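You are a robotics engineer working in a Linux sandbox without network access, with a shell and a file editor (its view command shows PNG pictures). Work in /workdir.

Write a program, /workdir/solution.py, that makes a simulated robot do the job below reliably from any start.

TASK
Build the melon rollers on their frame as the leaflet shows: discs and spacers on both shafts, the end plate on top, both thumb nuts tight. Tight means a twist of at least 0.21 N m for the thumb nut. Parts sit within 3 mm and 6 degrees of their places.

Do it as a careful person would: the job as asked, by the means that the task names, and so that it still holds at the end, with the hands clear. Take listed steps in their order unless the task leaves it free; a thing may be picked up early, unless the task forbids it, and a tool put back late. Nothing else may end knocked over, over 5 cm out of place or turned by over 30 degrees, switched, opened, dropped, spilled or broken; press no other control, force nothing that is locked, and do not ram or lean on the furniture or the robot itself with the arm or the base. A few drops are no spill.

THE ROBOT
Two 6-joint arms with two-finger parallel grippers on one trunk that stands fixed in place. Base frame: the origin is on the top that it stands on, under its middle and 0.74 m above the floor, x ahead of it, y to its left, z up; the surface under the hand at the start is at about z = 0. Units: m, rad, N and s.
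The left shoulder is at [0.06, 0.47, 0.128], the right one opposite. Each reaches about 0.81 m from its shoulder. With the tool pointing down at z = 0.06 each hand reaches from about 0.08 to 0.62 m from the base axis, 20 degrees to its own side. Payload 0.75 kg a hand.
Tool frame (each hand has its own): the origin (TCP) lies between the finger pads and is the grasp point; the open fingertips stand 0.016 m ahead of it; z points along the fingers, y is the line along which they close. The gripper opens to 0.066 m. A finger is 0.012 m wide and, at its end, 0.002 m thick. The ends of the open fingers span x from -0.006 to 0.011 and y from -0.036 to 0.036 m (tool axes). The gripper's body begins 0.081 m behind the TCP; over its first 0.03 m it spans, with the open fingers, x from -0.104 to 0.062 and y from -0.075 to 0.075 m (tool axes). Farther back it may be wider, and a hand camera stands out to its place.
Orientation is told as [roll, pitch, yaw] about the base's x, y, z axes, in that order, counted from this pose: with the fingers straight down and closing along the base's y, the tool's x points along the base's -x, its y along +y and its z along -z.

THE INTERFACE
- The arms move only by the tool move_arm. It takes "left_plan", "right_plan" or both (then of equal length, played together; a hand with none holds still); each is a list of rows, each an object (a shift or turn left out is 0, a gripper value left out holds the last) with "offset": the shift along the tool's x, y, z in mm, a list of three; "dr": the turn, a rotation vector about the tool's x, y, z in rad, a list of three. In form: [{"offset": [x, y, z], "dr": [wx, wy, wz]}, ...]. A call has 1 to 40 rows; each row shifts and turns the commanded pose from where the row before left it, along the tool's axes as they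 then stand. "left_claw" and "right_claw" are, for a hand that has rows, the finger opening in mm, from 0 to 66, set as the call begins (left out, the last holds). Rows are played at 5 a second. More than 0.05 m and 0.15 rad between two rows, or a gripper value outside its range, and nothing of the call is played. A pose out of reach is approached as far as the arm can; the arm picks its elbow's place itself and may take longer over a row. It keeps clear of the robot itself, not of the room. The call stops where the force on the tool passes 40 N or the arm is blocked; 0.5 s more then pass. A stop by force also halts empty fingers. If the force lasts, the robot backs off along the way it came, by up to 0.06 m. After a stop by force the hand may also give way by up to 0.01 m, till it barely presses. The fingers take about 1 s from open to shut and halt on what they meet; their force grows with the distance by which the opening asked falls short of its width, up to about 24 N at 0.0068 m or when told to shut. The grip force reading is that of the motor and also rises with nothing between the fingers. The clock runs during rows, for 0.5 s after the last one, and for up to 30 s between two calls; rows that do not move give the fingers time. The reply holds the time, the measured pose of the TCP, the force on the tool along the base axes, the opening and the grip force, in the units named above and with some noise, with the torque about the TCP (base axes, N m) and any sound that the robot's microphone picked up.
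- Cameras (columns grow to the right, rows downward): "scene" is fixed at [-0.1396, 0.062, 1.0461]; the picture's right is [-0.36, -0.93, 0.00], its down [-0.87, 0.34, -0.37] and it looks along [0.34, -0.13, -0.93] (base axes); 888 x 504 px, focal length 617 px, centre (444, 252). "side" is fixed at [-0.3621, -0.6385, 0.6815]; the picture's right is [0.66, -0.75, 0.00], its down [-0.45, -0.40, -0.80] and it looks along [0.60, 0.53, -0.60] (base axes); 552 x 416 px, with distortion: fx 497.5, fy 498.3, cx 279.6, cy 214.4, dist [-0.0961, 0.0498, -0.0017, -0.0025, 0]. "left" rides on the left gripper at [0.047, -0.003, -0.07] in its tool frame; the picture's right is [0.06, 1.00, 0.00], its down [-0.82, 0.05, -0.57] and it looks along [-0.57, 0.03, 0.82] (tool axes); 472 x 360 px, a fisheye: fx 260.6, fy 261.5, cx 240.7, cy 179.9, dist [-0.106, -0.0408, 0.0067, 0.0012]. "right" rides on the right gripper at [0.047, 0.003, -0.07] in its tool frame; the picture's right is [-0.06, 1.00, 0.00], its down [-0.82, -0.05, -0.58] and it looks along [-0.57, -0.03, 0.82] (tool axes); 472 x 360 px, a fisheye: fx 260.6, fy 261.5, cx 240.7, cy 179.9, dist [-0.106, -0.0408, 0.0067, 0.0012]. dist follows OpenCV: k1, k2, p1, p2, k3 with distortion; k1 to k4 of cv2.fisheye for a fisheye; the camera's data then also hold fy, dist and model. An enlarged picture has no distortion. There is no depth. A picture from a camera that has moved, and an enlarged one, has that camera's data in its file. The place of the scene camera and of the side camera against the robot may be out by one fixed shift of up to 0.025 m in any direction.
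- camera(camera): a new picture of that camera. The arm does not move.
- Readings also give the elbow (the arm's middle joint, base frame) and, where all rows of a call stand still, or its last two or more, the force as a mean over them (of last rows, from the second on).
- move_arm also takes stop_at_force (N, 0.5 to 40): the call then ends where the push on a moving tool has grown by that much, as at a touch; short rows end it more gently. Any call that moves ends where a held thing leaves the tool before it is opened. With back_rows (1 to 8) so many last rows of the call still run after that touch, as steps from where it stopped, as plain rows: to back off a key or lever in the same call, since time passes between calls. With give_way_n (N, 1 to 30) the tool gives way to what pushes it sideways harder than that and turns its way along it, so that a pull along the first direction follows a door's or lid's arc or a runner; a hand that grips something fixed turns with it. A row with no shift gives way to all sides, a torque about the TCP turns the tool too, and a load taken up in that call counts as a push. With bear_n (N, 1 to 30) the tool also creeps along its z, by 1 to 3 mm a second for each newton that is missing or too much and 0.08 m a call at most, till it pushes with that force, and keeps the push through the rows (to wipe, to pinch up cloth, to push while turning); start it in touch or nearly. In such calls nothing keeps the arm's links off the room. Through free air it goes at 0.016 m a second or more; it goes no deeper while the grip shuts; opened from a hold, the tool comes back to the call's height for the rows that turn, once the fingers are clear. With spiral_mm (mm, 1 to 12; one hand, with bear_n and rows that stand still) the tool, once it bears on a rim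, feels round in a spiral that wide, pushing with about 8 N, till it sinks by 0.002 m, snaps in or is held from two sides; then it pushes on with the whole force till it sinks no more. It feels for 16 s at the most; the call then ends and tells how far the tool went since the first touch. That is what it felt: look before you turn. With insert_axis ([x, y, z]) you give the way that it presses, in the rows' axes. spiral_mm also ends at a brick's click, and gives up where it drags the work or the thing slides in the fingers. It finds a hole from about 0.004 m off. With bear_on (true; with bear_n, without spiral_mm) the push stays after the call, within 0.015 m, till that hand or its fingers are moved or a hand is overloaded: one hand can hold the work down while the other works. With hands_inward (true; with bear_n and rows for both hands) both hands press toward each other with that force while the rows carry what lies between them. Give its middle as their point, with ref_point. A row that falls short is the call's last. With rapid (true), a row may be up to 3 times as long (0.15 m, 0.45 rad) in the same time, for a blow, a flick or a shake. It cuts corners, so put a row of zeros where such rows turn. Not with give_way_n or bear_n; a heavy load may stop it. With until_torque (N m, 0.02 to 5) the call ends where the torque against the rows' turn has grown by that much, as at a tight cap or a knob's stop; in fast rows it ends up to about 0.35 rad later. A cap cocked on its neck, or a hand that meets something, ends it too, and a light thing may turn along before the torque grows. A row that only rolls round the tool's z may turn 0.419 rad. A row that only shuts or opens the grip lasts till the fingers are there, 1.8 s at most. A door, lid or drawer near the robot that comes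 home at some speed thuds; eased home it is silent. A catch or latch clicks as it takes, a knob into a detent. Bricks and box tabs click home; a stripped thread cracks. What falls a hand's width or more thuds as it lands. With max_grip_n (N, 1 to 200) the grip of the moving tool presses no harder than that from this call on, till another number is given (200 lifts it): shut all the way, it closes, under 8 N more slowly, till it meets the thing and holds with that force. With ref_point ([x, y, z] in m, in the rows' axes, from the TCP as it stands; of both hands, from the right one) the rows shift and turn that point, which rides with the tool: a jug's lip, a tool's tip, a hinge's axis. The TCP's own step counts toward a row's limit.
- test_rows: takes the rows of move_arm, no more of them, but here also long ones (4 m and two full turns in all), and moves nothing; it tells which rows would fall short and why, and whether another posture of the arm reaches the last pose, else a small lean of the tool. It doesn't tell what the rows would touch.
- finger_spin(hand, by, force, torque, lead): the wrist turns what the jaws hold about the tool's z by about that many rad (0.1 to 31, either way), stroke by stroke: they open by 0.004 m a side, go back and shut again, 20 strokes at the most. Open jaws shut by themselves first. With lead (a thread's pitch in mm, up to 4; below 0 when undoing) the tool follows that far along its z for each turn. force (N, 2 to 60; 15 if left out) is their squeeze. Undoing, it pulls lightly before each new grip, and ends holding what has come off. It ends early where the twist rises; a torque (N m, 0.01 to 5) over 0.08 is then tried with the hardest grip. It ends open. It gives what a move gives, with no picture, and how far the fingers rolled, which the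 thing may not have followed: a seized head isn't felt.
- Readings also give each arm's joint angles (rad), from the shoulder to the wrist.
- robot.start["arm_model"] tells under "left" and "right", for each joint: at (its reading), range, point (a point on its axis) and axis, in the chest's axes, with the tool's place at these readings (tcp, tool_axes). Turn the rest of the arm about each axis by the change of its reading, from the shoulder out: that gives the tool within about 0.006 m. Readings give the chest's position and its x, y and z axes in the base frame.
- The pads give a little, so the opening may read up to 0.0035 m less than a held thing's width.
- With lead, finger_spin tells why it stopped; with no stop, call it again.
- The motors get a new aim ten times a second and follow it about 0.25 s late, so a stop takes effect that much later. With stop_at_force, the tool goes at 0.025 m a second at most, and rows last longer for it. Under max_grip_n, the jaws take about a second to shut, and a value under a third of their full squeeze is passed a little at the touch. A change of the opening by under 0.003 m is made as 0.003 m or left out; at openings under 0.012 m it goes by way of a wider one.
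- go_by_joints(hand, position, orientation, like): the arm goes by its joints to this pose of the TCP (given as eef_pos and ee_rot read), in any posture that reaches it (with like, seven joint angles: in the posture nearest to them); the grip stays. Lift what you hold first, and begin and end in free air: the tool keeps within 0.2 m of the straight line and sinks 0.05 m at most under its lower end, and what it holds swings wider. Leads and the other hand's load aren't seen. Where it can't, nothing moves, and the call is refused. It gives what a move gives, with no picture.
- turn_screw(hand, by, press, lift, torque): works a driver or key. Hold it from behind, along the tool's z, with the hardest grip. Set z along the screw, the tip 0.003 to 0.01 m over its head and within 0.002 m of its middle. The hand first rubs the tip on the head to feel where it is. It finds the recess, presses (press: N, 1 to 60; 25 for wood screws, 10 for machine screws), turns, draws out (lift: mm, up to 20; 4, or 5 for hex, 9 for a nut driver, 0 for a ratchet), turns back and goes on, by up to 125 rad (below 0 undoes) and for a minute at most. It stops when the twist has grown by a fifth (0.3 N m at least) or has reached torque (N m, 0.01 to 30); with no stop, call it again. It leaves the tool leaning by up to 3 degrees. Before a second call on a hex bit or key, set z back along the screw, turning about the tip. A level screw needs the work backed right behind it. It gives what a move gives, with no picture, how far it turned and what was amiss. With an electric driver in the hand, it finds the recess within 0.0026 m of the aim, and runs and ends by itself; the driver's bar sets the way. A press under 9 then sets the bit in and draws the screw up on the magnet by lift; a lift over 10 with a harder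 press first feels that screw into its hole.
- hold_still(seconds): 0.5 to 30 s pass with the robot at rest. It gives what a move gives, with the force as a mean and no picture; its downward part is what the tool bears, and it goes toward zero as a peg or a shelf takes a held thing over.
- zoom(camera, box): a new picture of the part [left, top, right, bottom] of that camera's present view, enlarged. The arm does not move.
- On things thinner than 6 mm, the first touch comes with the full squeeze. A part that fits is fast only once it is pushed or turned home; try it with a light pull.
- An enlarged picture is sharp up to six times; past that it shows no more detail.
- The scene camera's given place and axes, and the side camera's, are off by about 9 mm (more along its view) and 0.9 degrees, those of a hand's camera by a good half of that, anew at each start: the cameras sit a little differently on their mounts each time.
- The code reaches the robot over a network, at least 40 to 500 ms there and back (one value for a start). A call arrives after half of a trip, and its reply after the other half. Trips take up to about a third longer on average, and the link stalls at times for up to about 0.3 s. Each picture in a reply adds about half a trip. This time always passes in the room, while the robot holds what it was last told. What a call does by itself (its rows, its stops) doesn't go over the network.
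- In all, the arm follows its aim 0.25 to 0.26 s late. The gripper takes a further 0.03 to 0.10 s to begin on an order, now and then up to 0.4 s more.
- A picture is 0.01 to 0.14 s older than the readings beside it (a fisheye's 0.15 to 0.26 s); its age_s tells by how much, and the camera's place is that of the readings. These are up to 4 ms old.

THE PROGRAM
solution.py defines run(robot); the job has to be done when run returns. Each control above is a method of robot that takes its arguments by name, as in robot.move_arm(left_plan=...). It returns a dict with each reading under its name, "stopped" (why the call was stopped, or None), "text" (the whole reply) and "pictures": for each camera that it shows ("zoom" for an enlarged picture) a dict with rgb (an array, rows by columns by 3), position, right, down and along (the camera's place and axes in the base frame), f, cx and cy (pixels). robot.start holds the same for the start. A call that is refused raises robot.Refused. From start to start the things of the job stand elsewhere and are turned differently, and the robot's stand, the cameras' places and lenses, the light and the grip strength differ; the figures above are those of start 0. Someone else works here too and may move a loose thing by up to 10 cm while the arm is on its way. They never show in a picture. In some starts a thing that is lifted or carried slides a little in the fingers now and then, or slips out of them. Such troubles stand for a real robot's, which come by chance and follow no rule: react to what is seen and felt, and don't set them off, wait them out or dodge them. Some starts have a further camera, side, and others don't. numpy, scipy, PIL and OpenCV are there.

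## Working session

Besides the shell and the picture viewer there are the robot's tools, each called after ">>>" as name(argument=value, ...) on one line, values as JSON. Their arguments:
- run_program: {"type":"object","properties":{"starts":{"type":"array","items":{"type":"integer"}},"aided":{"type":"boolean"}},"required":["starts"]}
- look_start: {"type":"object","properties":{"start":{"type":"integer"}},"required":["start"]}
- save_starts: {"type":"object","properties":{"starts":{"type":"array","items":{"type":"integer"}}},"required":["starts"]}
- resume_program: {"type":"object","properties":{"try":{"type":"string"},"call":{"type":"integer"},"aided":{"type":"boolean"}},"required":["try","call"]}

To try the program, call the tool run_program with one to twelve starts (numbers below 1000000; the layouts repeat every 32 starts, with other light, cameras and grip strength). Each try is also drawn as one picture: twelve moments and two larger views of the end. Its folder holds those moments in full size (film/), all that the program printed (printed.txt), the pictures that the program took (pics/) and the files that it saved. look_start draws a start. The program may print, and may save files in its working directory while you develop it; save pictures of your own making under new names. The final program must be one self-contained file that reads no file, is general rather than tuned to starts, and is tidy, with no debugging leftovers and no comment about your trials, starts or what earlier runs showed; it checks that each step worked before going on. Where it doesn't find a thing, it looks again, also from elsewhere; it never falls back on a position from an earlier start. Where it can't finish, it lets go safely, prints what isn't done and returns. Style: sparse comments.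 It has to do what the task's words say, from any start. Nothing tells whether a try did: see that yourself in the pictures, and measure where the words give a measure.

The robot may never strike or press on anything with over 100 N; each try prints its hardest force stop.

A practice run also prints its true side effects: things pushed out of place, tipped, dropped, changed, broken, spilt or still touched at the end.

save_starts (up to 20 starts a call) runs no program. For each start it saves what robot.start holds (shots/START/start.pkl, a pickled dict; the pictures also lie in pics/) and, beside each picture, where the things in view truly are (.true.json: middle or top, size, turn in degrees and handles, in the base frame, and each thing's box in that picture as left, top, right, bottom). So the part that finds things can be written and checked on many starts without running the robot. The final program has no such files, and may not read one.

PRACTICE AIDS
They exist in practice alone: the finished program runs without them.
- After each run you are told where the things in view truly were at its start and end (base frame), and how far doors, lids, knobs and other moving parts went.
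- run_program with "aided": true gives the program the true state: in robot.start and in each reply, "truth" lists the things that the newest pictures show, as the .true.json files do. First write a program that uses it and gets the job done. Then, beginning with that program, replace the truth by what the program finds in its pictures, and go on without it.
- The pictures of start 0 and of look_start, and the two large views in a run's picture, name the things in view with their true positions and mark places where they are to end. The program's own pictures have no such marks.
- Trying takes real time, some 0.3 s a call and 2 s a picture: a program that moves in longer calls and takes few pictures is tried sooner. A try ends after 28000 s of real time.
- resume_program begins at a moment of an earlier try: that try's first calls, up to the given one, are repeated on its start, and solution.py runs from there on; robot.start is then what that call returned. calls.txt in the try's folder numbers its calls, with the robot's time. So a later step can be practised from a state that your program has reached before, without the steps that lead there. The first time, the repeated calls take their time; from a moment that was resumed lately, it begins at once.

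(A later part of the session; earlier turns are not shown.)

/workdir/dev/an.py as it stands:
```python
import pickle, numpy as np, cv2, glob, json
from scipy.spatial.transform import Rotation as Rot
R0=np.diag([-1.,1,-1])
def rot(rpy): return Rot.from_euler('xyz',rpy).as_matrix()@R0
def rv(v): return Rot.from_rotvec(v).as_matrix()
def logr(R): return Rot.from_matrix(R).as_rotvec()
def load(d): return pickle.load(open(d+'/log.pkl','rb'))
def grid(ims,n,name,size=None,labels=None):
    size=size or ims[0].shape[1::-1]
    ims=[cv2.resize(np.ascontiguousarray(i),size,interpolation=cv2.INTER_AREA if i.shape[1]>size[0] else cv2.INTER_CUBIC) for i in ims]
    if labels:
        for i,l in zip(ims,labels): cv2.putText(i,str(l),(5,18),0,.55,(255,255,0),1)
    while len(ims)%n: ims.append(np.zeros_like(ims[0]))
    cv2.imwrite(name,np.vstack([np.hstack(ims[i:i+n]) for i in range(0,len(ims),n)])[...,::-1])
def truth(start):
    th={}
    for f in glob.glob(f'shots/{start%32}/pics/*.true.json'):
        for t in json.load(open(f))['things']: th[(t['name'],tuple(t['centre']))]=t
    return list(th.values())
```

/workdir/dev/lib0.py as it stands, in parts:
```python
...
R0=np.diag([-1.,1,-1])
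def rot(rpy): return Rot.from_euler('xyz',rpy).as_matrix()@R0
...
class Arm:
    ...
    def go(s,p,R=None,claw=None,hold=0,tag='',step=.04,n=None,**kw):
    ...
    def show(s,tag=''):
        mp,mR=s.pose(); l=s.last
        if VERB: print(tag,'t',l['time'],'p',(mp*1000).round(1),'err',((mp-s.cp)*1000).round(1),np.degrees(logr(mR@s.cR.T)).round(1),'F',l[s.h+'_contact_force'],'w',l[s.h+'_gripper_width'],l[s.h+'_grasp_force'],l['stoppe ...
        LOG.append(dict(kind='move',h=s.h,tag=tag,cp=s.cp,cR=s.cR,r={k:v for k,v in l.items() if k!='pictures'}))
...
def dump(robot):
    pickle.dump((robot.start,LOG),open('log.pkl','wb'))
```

View /workdir/tmp/a.png

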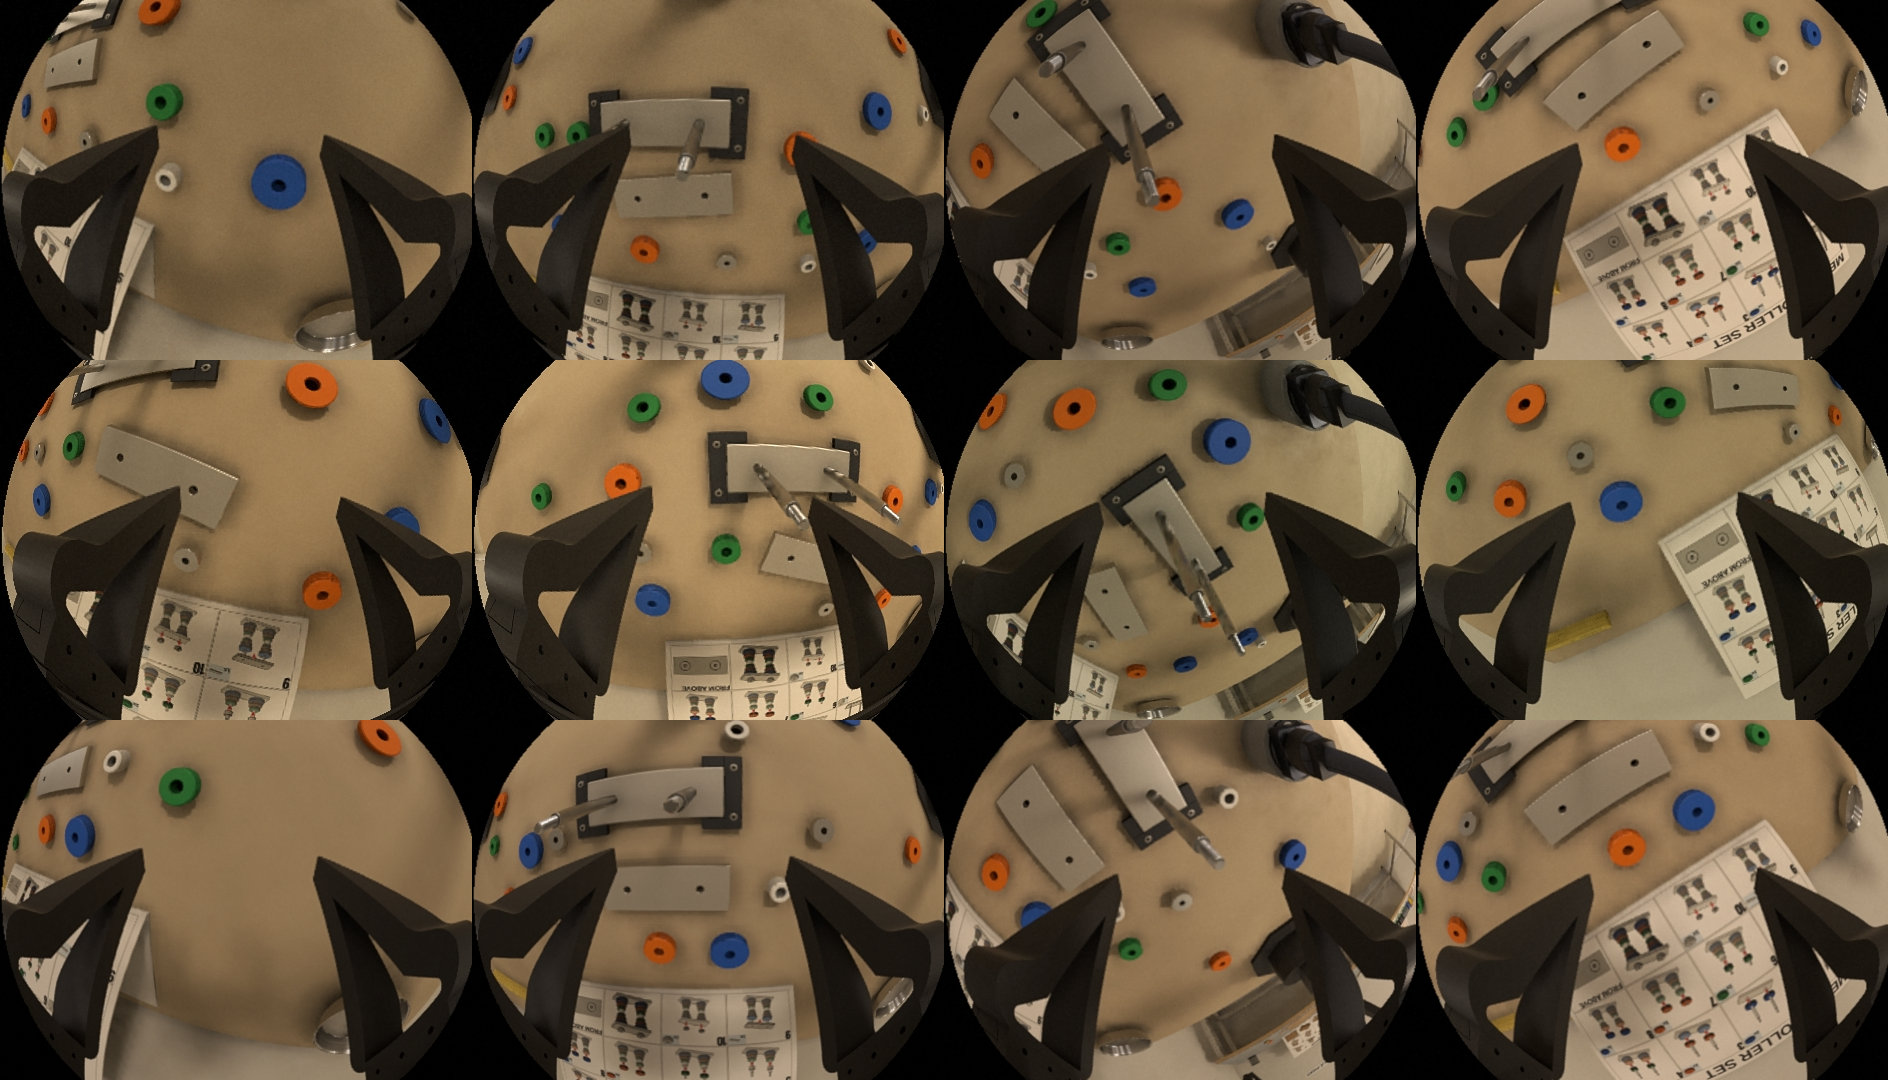

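```bash
cd /workdir; cat > dev/vis0.py <<'E'
from an import *
from scipy.optimize import least_squares
from scipy import ndimage as ndi
class Cam:
    def __init__(s,p):
        s.rgb=p['rgb']; s.f=p['f']; s.fy=p.get('fy',p['f']); s.c=np.array([p['cx'],p['cy']]); s.model=p.get('model'); s.k=p.get('dist')
        s.t=np.array(p['position'],float); U,_,V=np.linalg.svd(np.array([p['right'],p['down'],p['along']]).T); s.R=U@V
    def rays(s,uv):
        xy=(np.asarray(uv,float)+OFF-s.c)/[s.f,s.fy]
        if s.model=='fisheye':
            rd=np.linalg.norm(xy,axis=-1); k=s.k; th=np.linspace(0,1.22,600); td=th*(1+k[0]*th**2+k[1]*th**4+k[2]*th**6+k[3]*th**8)
            t=np.interp(rd,np.maximum.accumulate(td),th)
            return np.concatenate([xy*(np.sin(t)/np.maximum(rd,1e-9))[...,None],np.cos(t)[...,None]],-1)
        d=np.concatenate([xy,np.ones(xy.shape[:-1]+(1,))],-1)
        return d/np.linalg.norm(d,axis=-1,keepdims=True)
    def pix(s,X):
        if s.model=='fisheye':
            r=np.linalg.norm(X[...,:2],axis=-1); th=np.minimum(np.arctan2(r,X[...,2]),1.22); k=s.k
            xy=X[...,:2]*(th*(1+k[0]*th**2+k[1]*th**4+k[2]*th**6+k[3]*th**8)/np.maximum(r,1e-9))[...,None]
        else: xy=X[...,:2]/X[...,2:]
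        return xy*[s.f,s.fy]+s.c-OFF
    def proj(s,X): return s.pix((np.asarray(X)-s.t)@s.R)
OFF=0.5
RAD={'large disc':.026,'medium disc':.022,'small disc':.018}
def blobs(cam):
    im=cam.rgb.astype(np.float32); L=np.log(cv2.GaussianBlur(im,(0,0),.7)+8)
    u=L[...,0]-L[...,1]; v=L[...,2]-L[...,1]; ok=im.sum(2)>200
    u=u-np.median(u[ok]); v=v-np.median(v[ok]); br=im.max(2)>35
    out=[]
    for name,m in (('large disc',(v>.6)&(u<-.4)),('medium disc',(u>.3)&(v<-.35)),('small disc',(u<-.55)&(v<.1))):
        m=ndi.binary_fill_holes(m&br); lab,n=ndi.label(m)
        for i in range(1,n+1):
            b=(lab==i).astype(np.uint8)
            if b.sum()<60: continue
            c=max(cv2.findContours(b,cv2.RETR_EXTERNAL,cv2.CHAIN_APPROX_NONE)[0],key=len)[:,0].astype(float)
            if b.sum()<.9*cv2.contourArea(cv2.convexHull(c.astype(np.float32))): continue
            cs=ndi.gaussian_filter1d(c,2,axis=0,mode='wrap'); t=np.roll(cs,-1,0)-np.roll(cs,1,0); nn=np.c_[-t[:,1],t[:,0]]; nn/=np.linalg.norm(nn,axis=1)[:,None]+1e-9
            if ((cs-cs.mean(0))*nn).sum()<0: nn=-nn
            ss=np.arange(-3,4.01,.25); q=cs[:,None]+nn[:,None]*ss[None,:,None]
            pr=cv2.remap(im,q[...,0].astype(np.float32),q[...,1].astype(np.float32),cv2.INTER_LINEAR)
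            a=pr[:,:3].mean(1); o=pr[:,-3:].mean(1); d=o-a; w=((pr-a[:,None])*d[:,None]).sum(2)/((d*d).sum(1)[:,None]+1e-6)
            e=ss[-1]+.125-np.clip(w,0,1).sum(1)*.25
            good=(o.sum(1)>170)&(np.linalg.norm(d,axis=1)>25)
            if good.mean()<.7: continue
            out.append((name,cam.rays((cs+nn*e[:,None])[good]),cs.mean(0)))
    return out
def silres(t,d,c,r,h=.017):
    a=t[:2]+d[:,:2]*((.0007-t[2])/d[:,2:]); b=t[:2]+d[:,:2]*((h-.0007-t[2])/d[:,2:])
    e=b-a; s=np.clip(((c-a)*e).sum(1)/((e*e).sum(1)+1e-12),0,1)
    q=a+e*s[:,None]
    return (np.linalg.norm(q-c,axis=1)-r)/np.linalg.norm(np.r_[c,0]-t)
E
cat > dev/ba.py <<'E'
import sys; from vis0 import *
def solve(run,st):
    s,L=load(run); T=[t for t in truth(st) if t['name'] in RAD]; X=np.array([t['centre'][:2] for t in T]); X0=X.copy()
    V=[]
    for l in L:
        if l['kind']!='pic' or l['cam']=='scene': continue
        cam=Cam(l['pic']); B=blobs(cam); obs=[]
        for name,rays,c in B:
            d=cam.R@cam.rays(c)
            if d[2]>-.25: continue
            cand=[(np.arccos(d@(np.r_[X[i],.009]-cam.t)/np.linalg.norm(np.r_[X[i],.009]-cam.t)),i) for i in range(len(T)) if T[i]['name']==name]
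            cand.sort()
            if cand[0][0]<.15 and cand[1][0]>1.5*cand[0][0] and cam.rays(c)[2]>.52: obs.append((cand[0][1],rays[::max(1,len(rays)//30)]))
        if len(obs)>=3: V.append(dict(l=l,cam=cam,obs=obs,x=np.zeros(6)))
    def res(v,x,X):
        R=rv(x[3:])@v['cam'].R; t=v['cam'].t+x[:3]
        return np.concatenate([silres(t,r@R.T,X[i],RAD[T[i]['name']]) for i,r in v['obs']])*260
    for it in range(5):
        for v in V:
            if it==0:
                def f(x):
                    R=rv(x[3:])@v['cam'].R; t=v['cam'].t+x[:3]; o=[]
                    for i,r in v['obs']:
                        m=R@r.mean(0); e=np.r_[X[i],.009]-t; o+=list(m/np.linalg.norm(m)-e/np.linalg.norm(e))
                    return np.r_[o,x*.02]
                v['x']=least_squares(f,v['x']).x
            r=least_squares(lambda x:res(v,x,X),v['x'],loss='soft_l1',f_scale=.3); v['x']=r.x; v['rms']=np.median(abs(r.fun)); v['J']=r.jac
        for i in range(len(T)):
            def f(c):
                o=[(c-X0[i])/.0003]
                for v in V:
                    if v['rms']>.5: continue
                    R=rv(v['x'][3:])@v['cam'].R; t=v['cam'].t+v['x'][:3]
                    o+=[silres(t,r@R.T,c,RAD[T[i]['name']])*260 for j,r in v['obs'] if j==i]
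                return np.concatenate(o)
            X[i]=least_squares(f,X[i],loss='soft_l1').x
    return s,V,X-X0
if __name__=='__main__':
    for st in (0,2,6):
        s,V,dX=solve(f'runs/006_start{st}',st)
        pickle.dump((s,V),open(f'tmp/ba{st}.pkl','wb'))
        print(st,len(V),'dX',abs(dX).max().round(4),'rms',np.median([v['rms'] for v in V]).round(2))
        if st==0:
            for v in V: print(v['l']['h'][0],v['l']['tag'],len(v['obs']),round(v['rms'],2),(v['x'][:3]*1000).round(1),np.degrees(v['x'][3:]).round(2))
E
python3 dev/ba.py
```

```text
0 32 dX 0.002 rms 0.49
l 1 4 0.45 [ 0.2  2.6 10. ] [-2.49  1.77  2.87]
l 3 3 0.23 [0.4 3.2 8.4] [-2.58  2.11  2.71]
l 8 5 0.5 [-1.4  2.8  8.7] [-1.7   2.11  2.2 ]
l 8b 5 0.5 [-1.7  2.6  8.9] [-1.7   2.03  2.25]
l 9 4 0.49 [ 1.7  6.5 11.1] [-1.76  2.68  1.96]
l 10 6 0.52 [1.1 2.9 9.9] [-1.16  2.63  1.93]
l 10b 6 0.53 [1.5 3.3 9.9] [-1.22  2.62  1.96]
l 11 5 0.47 [-1.6  2.8  9.9] [-1.81  2.51  2.28]
l 12 3 0.36 [-1.1  3.4  9. ] [-2.25  2.03  2.25]
l 12b 3 0.35 [0.1 3.  9.6] [-2.24  2.14  2.34]
l 13 6 0.41 [0.1 3.4 8.8] [-1.58  2.3   2.2 ]
l 14 6 0.58 [ 3.7  4.8 10.6] [-1.86  3.41  1.99]
l 14b 6 0.63 [ 2.5  5.4 10.7] [-2.    3.12  1.96]
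l 15 5 0.44 [ 3.3  3.  11.5] [-1.75  3.56  2.23]
r 0 3 0.25 [-4.   1.8  5.5] [ 0.09  0.88 -0.69]
r 0b 3 0.26 [-3.8  2.   5.3] [ 0.14  0.8  -0.69]
r 1 3 0.3 [-7.7  5.   5.4] [-0.03 -0.02 -0.37]
r 5 5 0.41 [-4.  -0.6  3.9] [ 0.22  1.21 -0.72]
r 6 5 0.4 [-0.1 -3.6  3.1] [ 0.69  0.3  -0.41]
r 6b 5 0.42 [-0.1 -3.7  3.2] [ 0.68  0.24 -0.41]
r 8 4 0.56 [-6.3  4.3  2.5] [ 0.07  0.81 -0.36]
r 8b 4 0.58 [-6.5  4.   2.4] [ 0.16  0.77 -0.33]
r 9 5 0.53 [-2.8 -2.3  3.6] [ 0.19  0.67 -0.19]
r 10 5 0.6 [-2.8 -2.9  2.6] [ 0.21  0.45 -0.24]
r 10b 5 0.56 [-2.5 -3.4  2. ] [ 0.29  0.47 -0.18]
r 11 5 0.52 [-3.4 -2.5  2.8] [ 0.18  0.41 -0.24]
r 12 8 0.46 [-5.6  1.1  3.6] [ 0.2   0.94 -0.31]
r 12b 8 0.47 [-5.9  1.2  3.4] [ 0.21  0.89 -0.32]
r 13 7 0.6 [-5.5  2.   3.9] [ 0.32  0.83 -0.31]
r 14 4 0.51 [-8.8  0.2  0.1] [ 0.24  0.29 -0.18]
r 14b 4 0.54 [-7.4  0.2  0.5] [ 0.24  0.54 -0.25]
r 15 3 0.58 [-9.1 -5.5  2.7] [ 0.96 -0.57  0.09]
2 36 dX 0.0016 rms 0.35
6 33 dX 0.0011 rms 0.44
```

```bash
cd /workdir; cat > dev/ba2.py <<'E'
from vis0 import *
import sys
def joints(model,q):
    R=np.eye(3); t=np.zeros(3); A=[];P=[]
    for i in (0,1,3,4,5,6):
        a=R@np.array(model['axis'][i]); a/=np.linalg.norm(a); p=R@np.array(model['point'][i])+t
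        A.append(a); P.append(p+[0,0,.128])
        Q=rv(a*(q[i]-model['at'][i])); R=Q@R; t=Q@(t-p)+p
    return np.array(A),np.array(P),R@np.array(model['tcp'])+t+[0,0,.128],R@np.array(model['tool_axes']).T
if __name__=='__main__':
  for st in (0,2,6):
    s,V=pickle.load(open(f'tmp/ba{st}.pkl','rb'))
    T=[t for t in truth(st) if t['name'] in RAD]; X0=np.array([t['centre'][:2] for t in T])
    for h in ('left','right'):
        W=[v for v in V if v['l']['h']==h]
        for v in W:
            r=v['l']['r']; v['A'],v['P'],tcp,Rt=joints(s['arm_model'][h],r[h+'_joint angles']); v['Rt']=rot(r[h+'_ee_rot']); v['p']=np.array(r[h+'_eef_pos'])
            v['uv']=[(i,v['cam'].pix(d)) for i,d in v['obs']]
            v['fk']=np.linalg.norm(tcp-v['p'])
        def pose(v,x,mode):
            R=rv(v['Rt']@x[9:12])@v['cam'].R; t=v['cam'].t+v['Rt']@x[6:9]
            dq=x[:6].copy()
            if mode>=1:
                g=np.array([0,0,-1.]); A,P=v['A'],v['P']; cg=P[4]*.5+v['p']*.5
                tq=np.array([A[j]@sum(np.cross(c-P[j],g)*m for c,m,k in ((.5*(P[1]+P[2]),.8,1),(P[3],.7,2),(cg,.9,4)) if k>=j) if j<5 else 0 for j in range(6)])
                dq[1:5]+=tq[1:5]*x[18:22]
            for j in range(5,-1,-1):
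                Q=rv(v['A'][j]*dq[j]); R=Q@R; t=Q@(t-v['P'][j])+v['P'][j]
            return R,t
        def f(x,mode):
            o=[]; X=X0+x[22:22+24].reshape(12,2)
            for k,v in enumerate(W):
                cam=v['cam']; f0,fy0,c0=cam.f,cam.fy,cam.c
                cam.f=f0*(1+x[14]); cam.fy=fy0*(1+x[14]); cam.c=c0+x[15:17]*100
                if mode==2: y=x[46+6*k:52+6*k]; R=rv(y[3:])@cam.R; t=cam.t+y[:3]
                else: R,t=pose(v,x,mode)
                for i,uv in v['uv']: o.append((silres(t,cam.rays(uv)@R.T,X[i],RAD[T[i]['name']]+x[12])+x[13])*260)
                cam.f,cam.fy,cam.c=f0,fy0,c0
            return np.concatenate(o+[x[22:46]/.0003,x[:12]*5,x[17:22]])
        for mode in (0,1,2):
            x=np.zeros(46)
            if mode==2: x=np.r_[x,np.concatenate([v['x'] for v in W])]
            r=least_squares(f,x,args=(mode,),loss='soft_l1',f_scale=.4,x_scale='jac',max_nfev=25); x=r.x
            print(st,h,mode,'med',np.median(abs(r.fun)).round(3),'dq',np.degrees(x[:6]).round(2),'ct',(x[6:9]*1e3).round(1),'cr',np.degrees(x[9:12]).round(2),'dr %.2f eb %.2f df %.4f'%(x[12]*1e3,x[13]*260,x[14]),'dc',(x[15:17]*100).round(1),'k',x[18:22].round(3),'fk %.4f'%max(v['fk'] for v in W),flush=True)
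E
time python3 dev/ba2.py
```

```text
0 left 0 med 0.251 dq [-0.81 -0.53  0.31  2.45 -0.07  0.87] ct [-0.8  1.3 -4.7] cr [ 0.28  0.3  -0.79] dr 1.22 eb 1.53 df -0.0001 dc [1.  0.9] k [-0.  0.  0. -0.] fk 0.0010
0 left 1 med 0.253 dq [-0.82 -0.19  0.04  2.47 -0.12 -0.33] ct [-0.9  0.1 -6.2] cr [ 0.25  0.35 -2.03] dr 1.26 eb 1.54 df 0.0002 dc [1.2 0.9] k [-0.005  0.013 -0.017 -0.05 ] fk 0.0010
0 left 2 med 0.222 dq [0. 0. 0. 0. 0. 0.] ct [0. 0. 0.] cr [0. 0. 0.] dr 1.04 eb 1.41 df -0.0013 dc [ 1.2 -0. ] k [ 0.  0.  0. -0.] fk 0.0010
0 right 0 med 0.261 dq [-0.31  0.3  -0.31  1.12  0.07 -1.51] ct [ 3. -1. -2.] cr [-0.1   0.    1.19] dr 0.59 eb 1.09 df -0.0002 dc [0.9 0.6] k [-0. -0.  0. -0.] fk 0.0011
0 right 1 med 0.263 dq [-0.3  -0.12  0.33  1.13 -0.05 -2.45] ct [ 2.7  0.2 -1.5] cr [-0.01  0.04  2.15] dr 0.54 eb 1.06 df -0.0004 dc [0.9 0.6] k [ 0.007 -0.019  0.007  0.029] fk 0.0011
0 right 2 med 0.217 dq [0. 0. 0. 0. 0. 0.] ct [0. 0. 0.] cr [0. 0. 0.] dr 0.43 eb 0.96 df -0.0026 dc [ 1. -0.] k [ 0.  0. -0. -0.] fk 0.0011
2 left 0 med 0.296 dq [ 0.27 -0.05  0.15 -1.94  0.56  2.94] ct [ 2.1 -4.3 -6.3] cr [0.03 0.05 4.93] dr -0.07 eb 0.39 df -0.0018 dc [0.5 0.2] k [-0.  0. -0.  0.] fk 0.0007
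2 left 1 med 0.279 dq [ 0.25  0.66  0.08 -1.95  0.49  3.18] ct [ 1.8 -3.6 -8.5] cr [0.08 0.16 5.15] dr 0.05 eb 0.45 df -0.0024 dc [ 0.6 -0. ] k [-0.009 -0.004 -0.069 -0.078] fk 0.0007
2 left 2 med 0.227 dq [0. 0. 0. 0. 0. 0.] ct [0. 0. 0.] cr [0. 0. 0.] dr 0.14 eb 0.55 df -0.0065 dc [ 0.9 -0.8] k [-0.  0. -0.  0.] fk 0.0007
2 right 0 med 0.263 dq [-0.61  0.11 -0.1   1.62  0.34  1.19] ct [ 3.3 -0.4 -2. ] cr [-0.04 -0.11 -1.85] dr 0.53 eb 0.92 df -0.0005 dc [ 1.1 -0.1] k [-0. -0. -0. -0.] fk 0.0007
2 right 1 med 0.261 dq [-0.61 -0.17  0.21  1.63  0.24  2.32] ct [ 3.2 -1.1 -2. ] cr [ 0.02 -0.08 -2.99] dr 0.54 eb 0.93 df -0.0006 dc [ 1.1 -0.2] k [ 0.005 -0.006  0.003 -0.026] fk 0.0007
2 right 2 med 0.223 dq [0. 0. 0. 0. 0. 0.] ct [0. 0. 0.] cr [0. 0. 0.] dr 0.74 eb 1.01 df 0.0014 dc [ 1.2 -0.2] k [-0.  0.  0. -0.] fk 0.0007
6 left 0 med 0.265 dq [-0.12  0.01  0.06  0.2   0.06  0.06] ct [-1.1  4.2  0.8] cr [-0.71 -0.01 -0.12] dr 0.52 eb 1.00 df -0.0007 dc [1.  0.5] k [ 0.  0.  0. -0.] fk 0.0008
6 left 1 med 0.259 dq [-0.08  0.03  0.27  0.2   0.05  1.71] ct [-1.1  5.7  0.4] cr [-0.63 -0.07  1.53] dr 0.57 eb 1.03 df -0.0011 dc [0.9 0.4] k [ 0.001 -0.008  0.024 -0.018] fk 0.0008
6 left 2 med 0.229 dq [0. 0. 0. 0. 0. 0.] ct [0. 0. 0.] cr [0. 0. 0.] dr 0.57 eb 1.03 df -0.0007 dc [ 1.3 -0.3] k [ 0.  0. -0. -0.] fk 0.0008
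6 right 0 med 0.326 dq [-1.   -0.37 -0.3   5.01 -1.67 -2.86] ct [ 7.7 -8.   2.5] cr [ 0.02 -0.07 -1.36] dr 0.64 eb 1.17 df -0.0037 dc [ 0.9 -0.2] k [ 0. -0. -0. -0.] fk 0.0008
6 right 1 med 0.317 dq [-1.2  -0.51 -0.15  5.   -1.44 -2.81] ct [ 7.7 -8.3  3.8] cr [-0.08 -0.1  -1.4 ] dr 0.58 eb 1.13 df -0.0027 dc [ 1. -0.] k [ 0.    -0.012  0.078  0.07 ] fk 0.0008
6 right 2 med 0.246 dq [0. 0. 0. 0. 0. 0.] ct [0. 0. 0.] cr [0. 0. 0.] dr 0.54 eb 1.06 df -0.0045 dc [ 0.3 -1.1] k [ 0.  0. -0. -0.] fk 0.0008
real	2m56.133s
user	3m35.481s
sys	0m0.188s
```

```bash
cd /workdir; cat > dev/geo.py <<'E'
from vis0 import *
def pic(n):
    p=json.load(open(f'runs/004_start0/pics/{n}.json')); p['rgb']=None; return Cam(p)
A,B=pic('006_zoom'),pic('005_zoom')
# unknown: cam deltas(12), frame xy yaw, half spacing, base top z, shoulder z, tip z, base L, W, plate half spacing
def f(x,show=False):
    def pr(c,y,X): 
        return c.pix((np.array(X)-c.t-y[:3])@(rv(y[3:])@c.R))
    a=lambda X:pr(A,x[:6],X); b=lambda X:pr(B,x[6:12],X)
    def P(c,yaw,u,v,z): return [c[0]+u*np.cos(yaw)-v*np.sin(yaw),c[1]+u*np.sin(yaw)+v*np.cos(yaw),z]
    E=lambda u,v,z=.012:P([.32,-.042],np.radians(-84)+x[22],u,v,z); F=lambda u,v,z:P(x[12:14],x[14],u,v,z)
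    s,zb,zs,zt,L,W,s2=x[15:22]
    o=[a(E(-.078,.028))-[219,184],a(E(.078,.028))-[493,54],a(E(.078,-.028))-[543,141],a(E(-.078,-.028))-[265,276],a(E(-s2,0))-[302,200],a(E(s2,0))-[458,125],
       a([.251,.117,.017])-[122,395],a([.238,-.167,.017])-[675,212],a([.234,-.236,.017])-[804,171],a([.422,.036,.017])-[168,42],
       a(F(-L,W,zb))-[296,328],a(F(L,W,zb))-[590,219],a(F(L,-W,zb))-[633,316],a(F(-L,-W,zb))-[335,428],a(F(-s,0,zt))-[358,241],a(F(s,0,zt))-[548,169],a(F(-s,0,zs))-[362,262],a(F(s,0,zs))-[549,191],a(F(-s,0,zb))-[381,354],a(F(s,0,zb))-[548,290],
       b([.251,.117,.017])-[94,151],b([.238,-.167,.017])-[437,358],b([.422,.036,.017])-[378,83],b([.432,.166,.02])-[244,8],b(E(s2,0))-[425,231],b(E(-.078,-.028))-[232,186],b(E(.078,-.028))-[448,278],
       b(F(-s,0,zt))-[191,32],b(F(s,0,zt))-[314,91],b(F(-s,0,zs))-[195,71],b(F(s,0,zs))-[316,132],b(F(-s,0,zb))-[206,256],b(F(s,0,zb))-[320,319],b(F(L,-W,zb))-[331,371],b(F(L,W,zb))-[402,321],b(F(-L,-W,zb))-[132,249]]
    if show: print(np.round(o,1).tolist())
    return np.r_[np.concatenate(o),x[:12]*60]
x=np.r_[np.zeros(12),.22,-.03,-1.57,.045,.012,.14,.16,.078,.028,.045,0]
r=least_squares(f,x,loss='soft_l1'); f(r.x,1); print(r.x.round(4))
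E
python3 dev/geo.py
```

```text
[[-1.8, 0.3], [-0.2, -0.5], [1.0, 0.3], [-0.0, 0.4], [0.8, 0.3], [0.4, 0.7], [-0.1, -1.1], [-0.8, -0.0], [0.1, -0.2], [-0.0, 0.4], [0.3, 0.0], [0.0, -0.6], [-0.0, -0.9], [-0.0, 0.6], [-0.5, -0.5], [1.2, 0.7], [-0.2, -0.7], [-0.0, 0.9], [-0.3, -0.7], [-0.0, 0.2], [1.2, -0.8], [1.6, 0.3], [-0.3, 0.9], [-0.0, -0.3], [0.2, 1.1], [-0.4, -0.8], [-0.4, -0.8], [0.5, -0.1], [0.3, 0.0], [-0.7, 0.4], [-0.7, -0.4], [1.1, -0.8], [0.0, 0.3], [0.6, -0.1], [-2.4, -0.0], [-0.7, 4.7]]
[ 1.060e-02 -7.800e-03 -1.030e-02  5.000e-03  1.700e-03 -1.240e-02
  6.000e-03 -3.900e-03 -1.450e-02  2.400e-03  3.100e-03 -7.000e-04
  2.248e-01 -5.000e-02 -1.574e+00  4.390e-02  1.260e-02  1.359e-01
  1.602e-01  7.770e-02  2.760e-02  4.380e-02 -2.900e-03]
```

```bash
cd /workdir; cat > dev/fr.py <<'E'
from ba2 import *
import PIL.Image, PIL.ImageDraw
IDX=[0,1,3,4,5,6]
def ik(m,p,R,q):
    q=np.array(q,float)
    for i in range(8):
        A,P,t,Rt=joints(m,q); J=np.vstack([np.cross(A,t-P).T,A.T])
        q[IDX]+=np.linalg.solve(J.T@J+1e-6*np.eye(6),J.T@np.r_[p-t,logr(R@Rt.T)])
    return q[IDX],J
if __name__=='__main__':
  np.set_printoptions(linewidth=200,suppress=True)
  s,L=load('runs/005_start0'); M=[l for l in L if l['kind']=='move' and l['h']=='right']
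  D=[]
  for l in M:
    h=l['h']; r=l['r']; m=s['arm_model'][h]; q0=r[h+'_joint angles']
    qc,J=ik(m,l['cp'],l['cR'],q0); qm,J=ik(m,np.array(r[h+'_eef_pos']),rot(r[h+'_ee_rot']),q0)
    D.append((qc,qm,J.T@np.r_[r[h+'_contact_force'],r[h+'_ft_torque']]))
  D=np.array(D); print(((D[:,0]-D[:,1])*1000).std(0))
  for j in range(6): print(j,np.polyfit((D[:,0,j]-D[:,1,j]),D[:,2,j],1), np.corrcoef((D[:,0,j]-D[:,1,j]),D[:,2,j])[0,1].round(2))
  img=np.full((900,1400,3),255,np.uint8)
  for k,j in enumerate((0,1,2,4)):
    for c,col in ((0,(0,0,255)),(1,(255,0,0))):
      y=(D[:76,c,j]-D[0,0,j])*1000
      cv2.polylines(img,[np.int32(np.c_[np.arange(76)*18+10,110+k*220-y*3.5])],False,col,1)
      for i in range(76): cv2.circle(img,(i*18+10,int(110+k*220-y[i]*3.5)),2,col,-1)
  cv2.imwrite('tmp/a.png',img)
  for st in (0,2):
    s,L=load(f'runs/006_start{st}'); prev={}
    for l in [l for l in L if l['kind']=='move' and l['h']=='right'][:26]:
      h=l['h']; r=l['r']; m=s['arm_model'][h]; q0=r[h+'_joint angles']
      qc,J=ik(m,l['cp'],l['cR'],q0); qm,J=ik(m,np.array(r[h+'_eef_pos']),rot(r[h+'_ee_rot']),q0)
      if h in prev: print(st,np.round((qc-prev[h])*1000).astype(int),np.round((qc-qm)*1000,0).astype(int),(J.T@np.r_[r[h+'_contact_force'],r[h+'_ft_torque']]).round(1))
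      prev[h]=qc
E
python3 dev/fr.py
```

```text
[2.94158979 6.21271513 6.16674469 1.0081723  2.85289297 3.74713609]
0 [-68.14537648   0.00379503] -0.72
1 [10.8780646  0.2018053] 0.08
2 [-291.66104064   -0.84927727] -0.73
3 [ 8.15939436 -0.01809543] 0.04
4 [71.45503348 -0.22718632] 0.19
5 [-3.34807352 -0.00254675] -0.4
0 [ 791   49  386  112 -471  917] [ 8 17  5 -6 -3 10] [-0.4 -1.1 -1.7 -0.4  0.1 -0.1]
0 [  -1   84 -110   -1   26    3] [ 8 11 -6 -8  7 11] [ 0.2  1.   4.1 -0.3  1.6 -0. ]
0 [  1 -84 110   1 -26  -3] [ 8 -4  5 -6 -4  7] [-0.4 -0.4 -3.7 -0.1 -1.8 -0. ]
0 [-199  322 -509 -110  288  403] [  2  16 -10 -12   2  14] [ 0.3  0.7  3.9  0.2  1.8 -0. ]
0 [  175   119    94  -205  -343 -1093] [ 0 11  8 -6 -6 -7] [-0.1 -1.8 -2.2 -0.2 -0.3  0.1]
0 [   1   75 -138    5   61  -12] [  1  12 -10  -9   6   4] [ 0.3  1.2  4.8  0.5  2.4 -0. ]
0 [ -1 -75 138  -5 -61  12] [  2 -20   7 -15   0  13] [ 0.9 -0.2 -4.1  0.1 -2.4  0. ]
0 [  4 -10 -50 235 191 639] [  4 -20  -1  -8   0  16] [ 0.4  2.   1.4  0.  -0.5 -0.1]
0 [-135 -294  191  -80   69   98] [  9  -1 -10 -11  12  20] [ 0.5 -0.1 -3.3  0.3 -2.5 -0. ]
0 [  13   84 -121    1   38   11] [ 17  25 -27 -11  12  22] [-0.1  0.9  3.8  0.1  1.6  0. ]
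0 [-13 -84 121  -1 -38 -11] [ 10  -2  -9 -11   7  14] [ 0.3 -0.3 -3.7  0.2 -1.8  0.1]
0 [ 433   62  126  -65 -208  -32] [-6 19  6 -2 -9 -7] [-0.4 -1.3 -1.6 -0.2  0.1  0.1]
0 [ -589   150  -383   184   306 -1463] [ -2  13 -17 -13  12  -1] [ 0.3  1.2  4.4 -0.   1.9  0. ]
0 [  22   83 -137    2   53   26] [ 10  12  -9 -12   2  11] [-0.3  0.9  4.1 -0.4  2.1 -0. ]
0 [-22 -83 137  -2 -53 -26] [  1 -16   8 -13  -6   1] [ 0.2  0.  -3.8  0.4 -2.2  0. ]
0 [ 277   -8  313 -198 -376 2228] [  8  18  -3 -15   6  17] [-0.3 -1.8 -2.1 -0.2 -0.   0. ]
0 [ 165 -150 -290  128  425 -776] [  4  -7 -12  -1   7  -6] [-0.1  2.2  2.2 -0.1 -0.3  0.1]
0 [ 241  248 -213 -103 -274 1105] [ 1 14 -8 -1 -9  4] [-0.9  1.2  4.4 -0.1  3.  -0. ]
0 [ -25   88 -152    8   61  -33] [ -5  20 -22   2  10  -2] [-0.3  2.1  5.2 -0.   2.7 -0.1]
0 [ 25 -88 152  -8 -61  33] [  1 -14   5  -1  -5  -1] [-0.1 -0.7 -4.8 -0.2 -2.9  0. ]
0 [ -227   238  -323   323    83 -1699] [  2  15 -12  -5   4  -3] [ 0.6  1.6  4.9 -0.4  3.1 -0. ]
0 [ 196  -52   73   67  180 -351] [ -1 -25  13   4  -1 -12] [-1.2 -0.5 -4.6  0.  -3.8  0.1]
0 [ -20  104 -191    0   90    5] [ -9  10   0   4  -4 -10] [ 1.5  2.   5.4 -0.3  3.5 -0. ]
0 [  20 -104  191    0  -90   -5] [ -3 -23  12   4 -10 -15] [-1.2 -0.5 -4.9  0.2 -3.4  0. ]
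0 [ -76    9  -48 -214   37   21] [ -5 -13 -12   1   6  -3] [ 0.1  2.8  3.  -0.   0.6 -0. ]
2 [ 790   49  386  112 -471  917] [-2 18  1 13 -5 -3] [-0.3 -1.4 -1.6 -0.4  0.3 -0.1]
2 [  -1   84 -110   -1   26    3] [ -2  13 -12  13   4  -3] [-0.   1.   4.2 -0.4  1.8 -0.1]
2 [  1 -84 110   1 -26  -3] [ -3 -10   6  14  -8  -7] [-0.4 -0.2 -3.8 -0.2 -2.  -0.1]
2 [-199  322 -509 -110  288  403] [ -3  12 -13   6   5   1] [ 0.4  0.9  4.4  0.2  2.1 -0. ]
2 [  175   119    94  -205  -343 -1093] [ -1   4  10   9  -9 -10] [-0.1 -2.2 -2.2 -0.2 -0.2  0.1]
2 [   1   75 -138    5   61  -12] [ 0  5 -6 14 -4 -7] [-0.7  1.4  4.7  0.1  2.4  0. ]
2 [ -1 -75 138  -5 -61  12] [ -1 -26   7   9  -9  -2] [ 0.8 -0.1 -4.5 -0.  -2.7  0. ]
2 [  4  -9 -50 235 191 639] [ -4 -23  -4  11   4  -1] [ 0.4  1.8 -0.3  0.1 -1.4 -0.1]
2 [-135 -294  191  -80   69   97] [-11 -20  11   4  -5  -5] [ 0.3 -0.4 -4.1  0.2 -2.7 -0. ]
2 [  13   84 -121    1   38   11] [-3 10 -6  6 -1 -3] [-0.4  0.9  4.1  0.   1.8  0. ]
2 [-13 -84 121  -1 -38 -11] [-11 -20   9   6  -5 -11] [ 0.3 -0.3 -4.   0.2 -2.   0. ]
2 [ 433   62  126  -65 -208  -32] [  0   4   8  10  -6 -11] [-0.4 -1.4 -2.  -0.3 -0.1  0. ]
2 [ -589   150  -383   184   306 -1463] [ -1  18 -17   7   1   0] [ 0.4  0.8  4.4 -0.   2.2  0. ]
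2 [  22   83 -137    2   53   26] [  2  15 -16   7   4   1] [ 0.1  1.1  4.5 -0.3  2.2 -0. ]
2 [-22 -83 137  -2 -53 -26] [ -4 -21   4   5  -5  -3] [ 0.1 -0.  -4.4  0.2 -2.7 -0. ]
2 [ 277   -8  313 -198 -376 2227] [ 4  9  9  3 -8  3] [-0.3 -1.9 -1.8 -0.2  0.1  0. ]
2 [ 165 -150 -290  128  425 -776] [ -5 -20 -12  11   5 -17] [-0.4  2.   2.  -0.2 -0.2  0. ]
2 [ 241  248 -212 -103 -274 1105] [ -7  -2  -1  15 -14  -6] [-0.4  1.1  4.7  0.1  3.1 -0. ]
2 [ -25   88 -152    8   61  -32] [-6  0 -5 13  0 -8] [ 0.   1.9  5.5  0.2  3.1 -0. ]
2 [ 25 -88 152  -8 -61  32] [ -2 -36   9  11  -5  -8] [-0.2 -0.4 -5.  -0.3 -3.2  0. ]
2 [ -226   238  -323   323    83 -1699] [ -5   2  -6  16   0 -10] [ 1.   1.6  5.4 -0.2  3.5 -0. ]
2 [ 196  -52   73   67  180 -351] [  1 -40  12  15   1  -8] [-1.1 -0.2 -4.5  0.  -3.7 -0. ]
2 [ -20  104 -191    0   90    5] [-4  0 -3 15  0 -3] [ 1.2  1.5  4.4 -0.   3.1 -0. ]
2 [  20 -104  191    0  -90   -5] [ -2 -37   8  15  -3  -9] [-1.3 -0.6 -5.1  0.2 -3.6 -0. ]
2 [ -76    9  -48 -214   37   21] [ -7 -27 -11  11   0  -5] [0.5 3.1 2.7 0.2 0.3 0. ]
```

View /workdir/tmp/a.png

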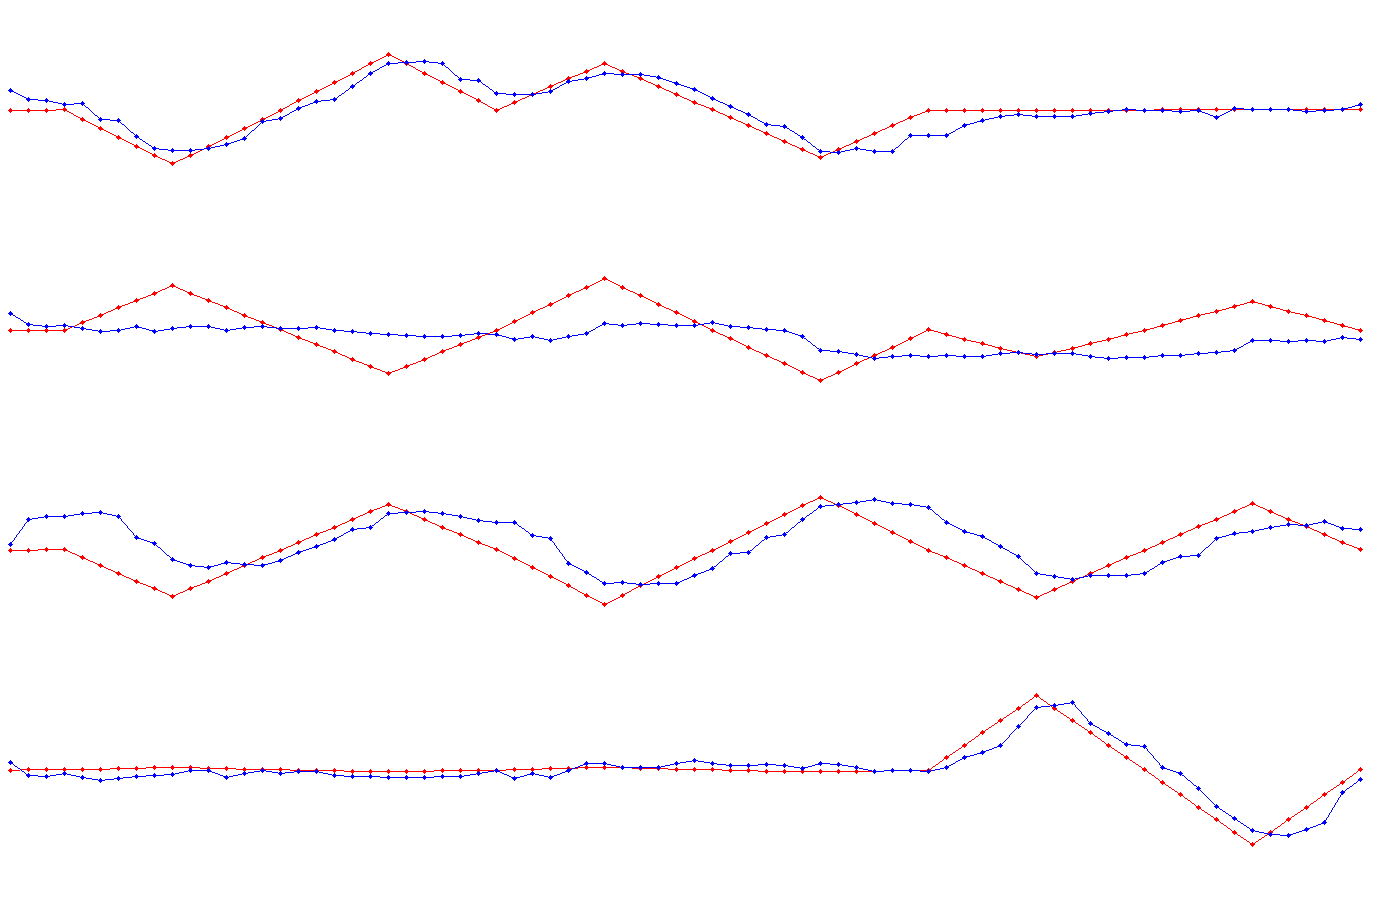

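```bash
cd /workdir; python3 - <<'E'
import sys; sys.path.insert(0,'dev')
from an import *
np.set_printoptions(linewidth=200,suppress=True)
s,L=load('runs/006_start0'); M=[l for l in L if l['kind']=='move']
for i in (0,1,2,3,4,10,20,34,35,36,37,38,39): 
    l=M[i]; r=l['r']; print(i,l['h'],r['time'],r['right_eef_pos'],r['right_ee_rot'],r['right_contact_force'],l['cp'].round(4) if l['h']=='right' else '')
for l in M[2:36]:
    r=l['r']; print(((np.array(r['left_eef_pos'])-l['cp'])*1e3).round(1),np.degrees(logr(rot(r['left_ee_rot'])@l['cR'].T)).round(1),r['left_contact_force'],r['left_ft_torque'])
E
```

```text
0 left 2.2 [0.2756, -0.0909, 0.2732] [-0.012, 0.009, 0.0] [-3.8, -4.4, -3.0] 
1 right 4.8 [0.2983, -0.4697, 0.2457] [0.012, 0.014, 0.0] [9.5, 0.5, 6.0] [ 0.3  -0.47  0.25]
2 left 7.1 [0.2977, -0.4707, 0.2453] [0.014, 0.014, -0.004] [8.6, 2.2, 6.1] 
3 left 8.5 [0.2976, -0.4707, 0.2452] [0.014, 0.014, -0.004] [7.4, 0.7, 4.8] 
4 left 9.7 [0.2975, -0.4707, 0.2451] [0.014, 0.014, -0.004] [6.6, 0.9, 4.2] 
10 left 21.8 [0.2969, -0.4711, 0.2447] [0.014, 0.012, -0.004] [3.2, 0.9, 1.1] 
20 left 37.8 [0.2966, -0.4712, 0.2452] [0.016, 0.009, -0.005] [2.7, 0.5, 0.7] 
34 left 64.0 [0.2965, -0.4709, 0.2458] [0.016, 0.005, -0.006] [0.9, -0.7, -0.7] 
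35 left 66.0 [0.2965, -0.4709, 0.2458] [0.016, 0.005, -0.006] [1.8, 0.1, -1.5] 
36 left 68.0 [0.2965, -0.4709, 0.246] [0.016, 0.005, -0.006] [2.1, 0.6, -0.1] 
37 right 70.2 [0.2183, -0.2821, 0.1314] [0.11, 0.054, -0.164] [2.1, -0.8, 6.1] [ 0.2169 -0.2823  0.1257]
38 right 71.5 [0.2374, -0.2629, 0.1372] [0.105, 0.059, -0.164] [-7.0, -7.2, -5.4] [ 0.2369 -0.2623  0.1357]
39 right 72.7 [0.2181, -0.2824, 0.1261] [0.091, 0.068, -0.168] [8.1, 6.8, 2.8] [ 0.2169 -0.2823  0.1257]
[-2.3 -0.4  0. ] [-0.8 -0.4  0.1] [1.3, -0.1, 6.9] [0.2, 0.3, 0.05]
[-2.7  3.3 -2.9] [-0.4 -0.1 -0.1] [-7.8, 6.8, -3.3] [-0.21, -0.3, -0.04]
[-2.   0.3 -5.8] [ 0.2  0.8 -0.2] [7.8, -8.7, 0.1] [0.21, 0.3, 0.08]
[-3.7  1.9  1.3] [-0.4 -0.5 -0.2] [-9.5, 5.6, -3.9] [-0.08, -0.35, 0.02]
[ 0.   0.2 -0.4] [-0.1  0.3  0.2] [8.8, -6.4, 1.4] [0.24, 0.18, 0.07]
[-2.5  1.4  2.2] [-0.7 -0.4 -0.2] [-6.3, 7.3, -4.0] [-0.13, -0.2, -0.03]
[ 0.  -2.1  0.6] [-0.1  0.3 -0.1] [8.4, -7.6, 2.4] [0.25, 0.25, 0.0]
[-1.3  2.5  2. ] [-0.6 -0.4 -0.2] [-4.4, 8.4, -5.2] [-0.22, -0.27, -0.09]
[-1.6  0.6 -0.1] [-0.6  0.5 -0.1] [-8.4, 5.8, -1.8] [0.1, 0.31, 0.12]
[-1.6  2.4  0.7] [-0.8  0.1 -0.1] [-8.0, 7.3, -4.9] [-0.26, -0.21, -0.09]
[-1.2 -1.2 -4. ] [-0.1  1.1 -0.1] [9.3, -8.0, 1.9] [0.1, 0.31, 0.08]
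[-1.5  2.1  1.7] [-0.6 -0.3  0.1] [-7.8, 8.8, -4.8] [-0.17, -0.28, 0.05]
[ 0.2 -1.8 -1.3] [0.1 0.1 0.2] [7.4, -7.6, 3.2] [0.25, 0.31, -0.01]
[-3.8  2.3 -0. ] [-0.4 -0.5  0.2] [-6.8, 7.1, -5.7] [-0.26, -0.23, 0.01]
[-1.1 -2.1 -2.4] [0.1 0.1 0.2] [7.7, -7.2, 2.2] [0.25, 0.27, -0.02]
[-3.5 -0.6  1. ] [-0.8 -0.2  0.3] [-8.6, 7.8, -5.5] [-0.3, -0.2, 0.0]
[-0.9 -0.9 -7.5] [0.8 0.9 0.5] [0.7, -0.1, -6.7] [-0.34, -0.12, 0.03]
[0.1 2.4 1.7] [-0.3 -0.1 -0.1] [-2.9, 13.1, -7.0] [-0.37, 0.03, -0.07]
[-2.6  1.6  0.9] [-0.3 -0.  -0. ] [-5.7, 14.8, -7.3] [-0.34, -0.03, 0.01]
[ 0.6 -1.6 -9. ] [ 1.2  0.3 -0. ] [5.9, -15.7, 3.9] [0.3, 0.16, -0.02]
[-1.6  1.8  1.6] [-0.3 -0.4  0. ] [-8.6, 19.7, -9.7] [-0.24, -0.21, 0.13]
[-2.6  2.1  1.6] [-0.  -0.2  0.1] [-6.1, 15.4, -5.1] [-0.02, 0.03, -0.03]
[-3.9  0.6  2.2] [-0.2 -0.4 -0.1] [-8.2, 21.5, -9.0] [-0.27, -0.18, 0.05]
[ -0.7  -1.3 -13.1] [1.6 0.5 0.3] [10.9, -24.5, 7.3] [0.3, 0.18, -0.01]
[-0.9 -0.9 -7.8] [ 1.1  0.3 -0.2] [4.4, -16.5, 5.1] [0.29, 0.21, 0.03]
[-2.3  1.7  1.7] [ 0.3  0.1 -0.5] [-3.5, 6.6, -1.5] [0.3, 0.21, 0.0]
[-3.1  0.5  2.7] [-0.1 -0.2 -0.1] [-9.3, 14.7, -7.2] [-0.28, -0.23, -0.02]
[-0.4 -2.8 -8.8] [ 1.2  0.7 -0.1] [8.8, -14.9, 4.7] [0.24, 0.24, 0.0]
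[-2.8  0.6  3.2] [-0.1 -0.1  0.3] [-10.4, 12.7, -6.8] [-0.33, -0.14, 0.1]
[-0.6  7.2  1.5] [ 0.1  0.1 -0.3] [-7.8, 12.7, -4.7] [0.2, 0.26, -0.09]
[-1.7  3.8  4.2] [-0.1 -0.2 -0.5] [-12.1, 17.0, -8.4] [-0.24, -0.17, 0.05]
[  2.1   0.9 -11.2] [1.4 1.  0. ] [13.5, -19.2, 5.8] [0.25, 0.25, -0.05]
[  1.3  -0.9 -10.8] [ 1.5  0.7 -0.3] [9.7, -16.2, 4.3] [0.23, 0.23, -0.06]
[-2.1 -3.6 -4.9] [-0.1  0.1 -0.2] [5.8, -8.3, 3.8] [-0.31, -0.1, -0.01]
```

```bash
cd /workdir; cat > dev/e3.py <<'E'
def run(robot):
    L=Arm(robot,'left'); R=Arm(robot,'right')
    def hold(tag):
        for i in range(2): R.last=robot.hold_still(seconds=30)
        R.show(tag)
    A=np.array([.27,-.12,.2])
    R.go(A,R0); hold('plain')
    R.go(A-[0,.1,.05],R0); R.go(A,R0); 
    L.go(L.cp+[0,.02,0],tag='left'); hold('after left')
    R.go(A-[0,.1,.05],R0); R.go(A,R0); hold('again')
    R.last=robot.go_by_joints(hand='right',position=(A+[0,-.1,0]).tolist(),orientation=[0,0,0]); R.cp=A+[0,-.1,0]; R.cR=R0; R.show('gbj')
    print(R.last['text'][:200])
    R.go(A,R0); hold('after gbj')
    R.go([.31,-.33,.2]); R.go([.31,-.33,.04]); 
    R.go([.31,-.33,.0],step=.004,stop_at_force=4,tag='touch'); print(R.last['text'][:300])
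    R.go(R.cp+[0,0,.05],tag='up'); hold('after touch')
    print(robot.test_rows(right_plan=[{'offset':[-200,500,-100]}]))
    dump(robot)
E
cat dev/lib0.py dev/e3.py > solution.py
```

```text
(no output)
```

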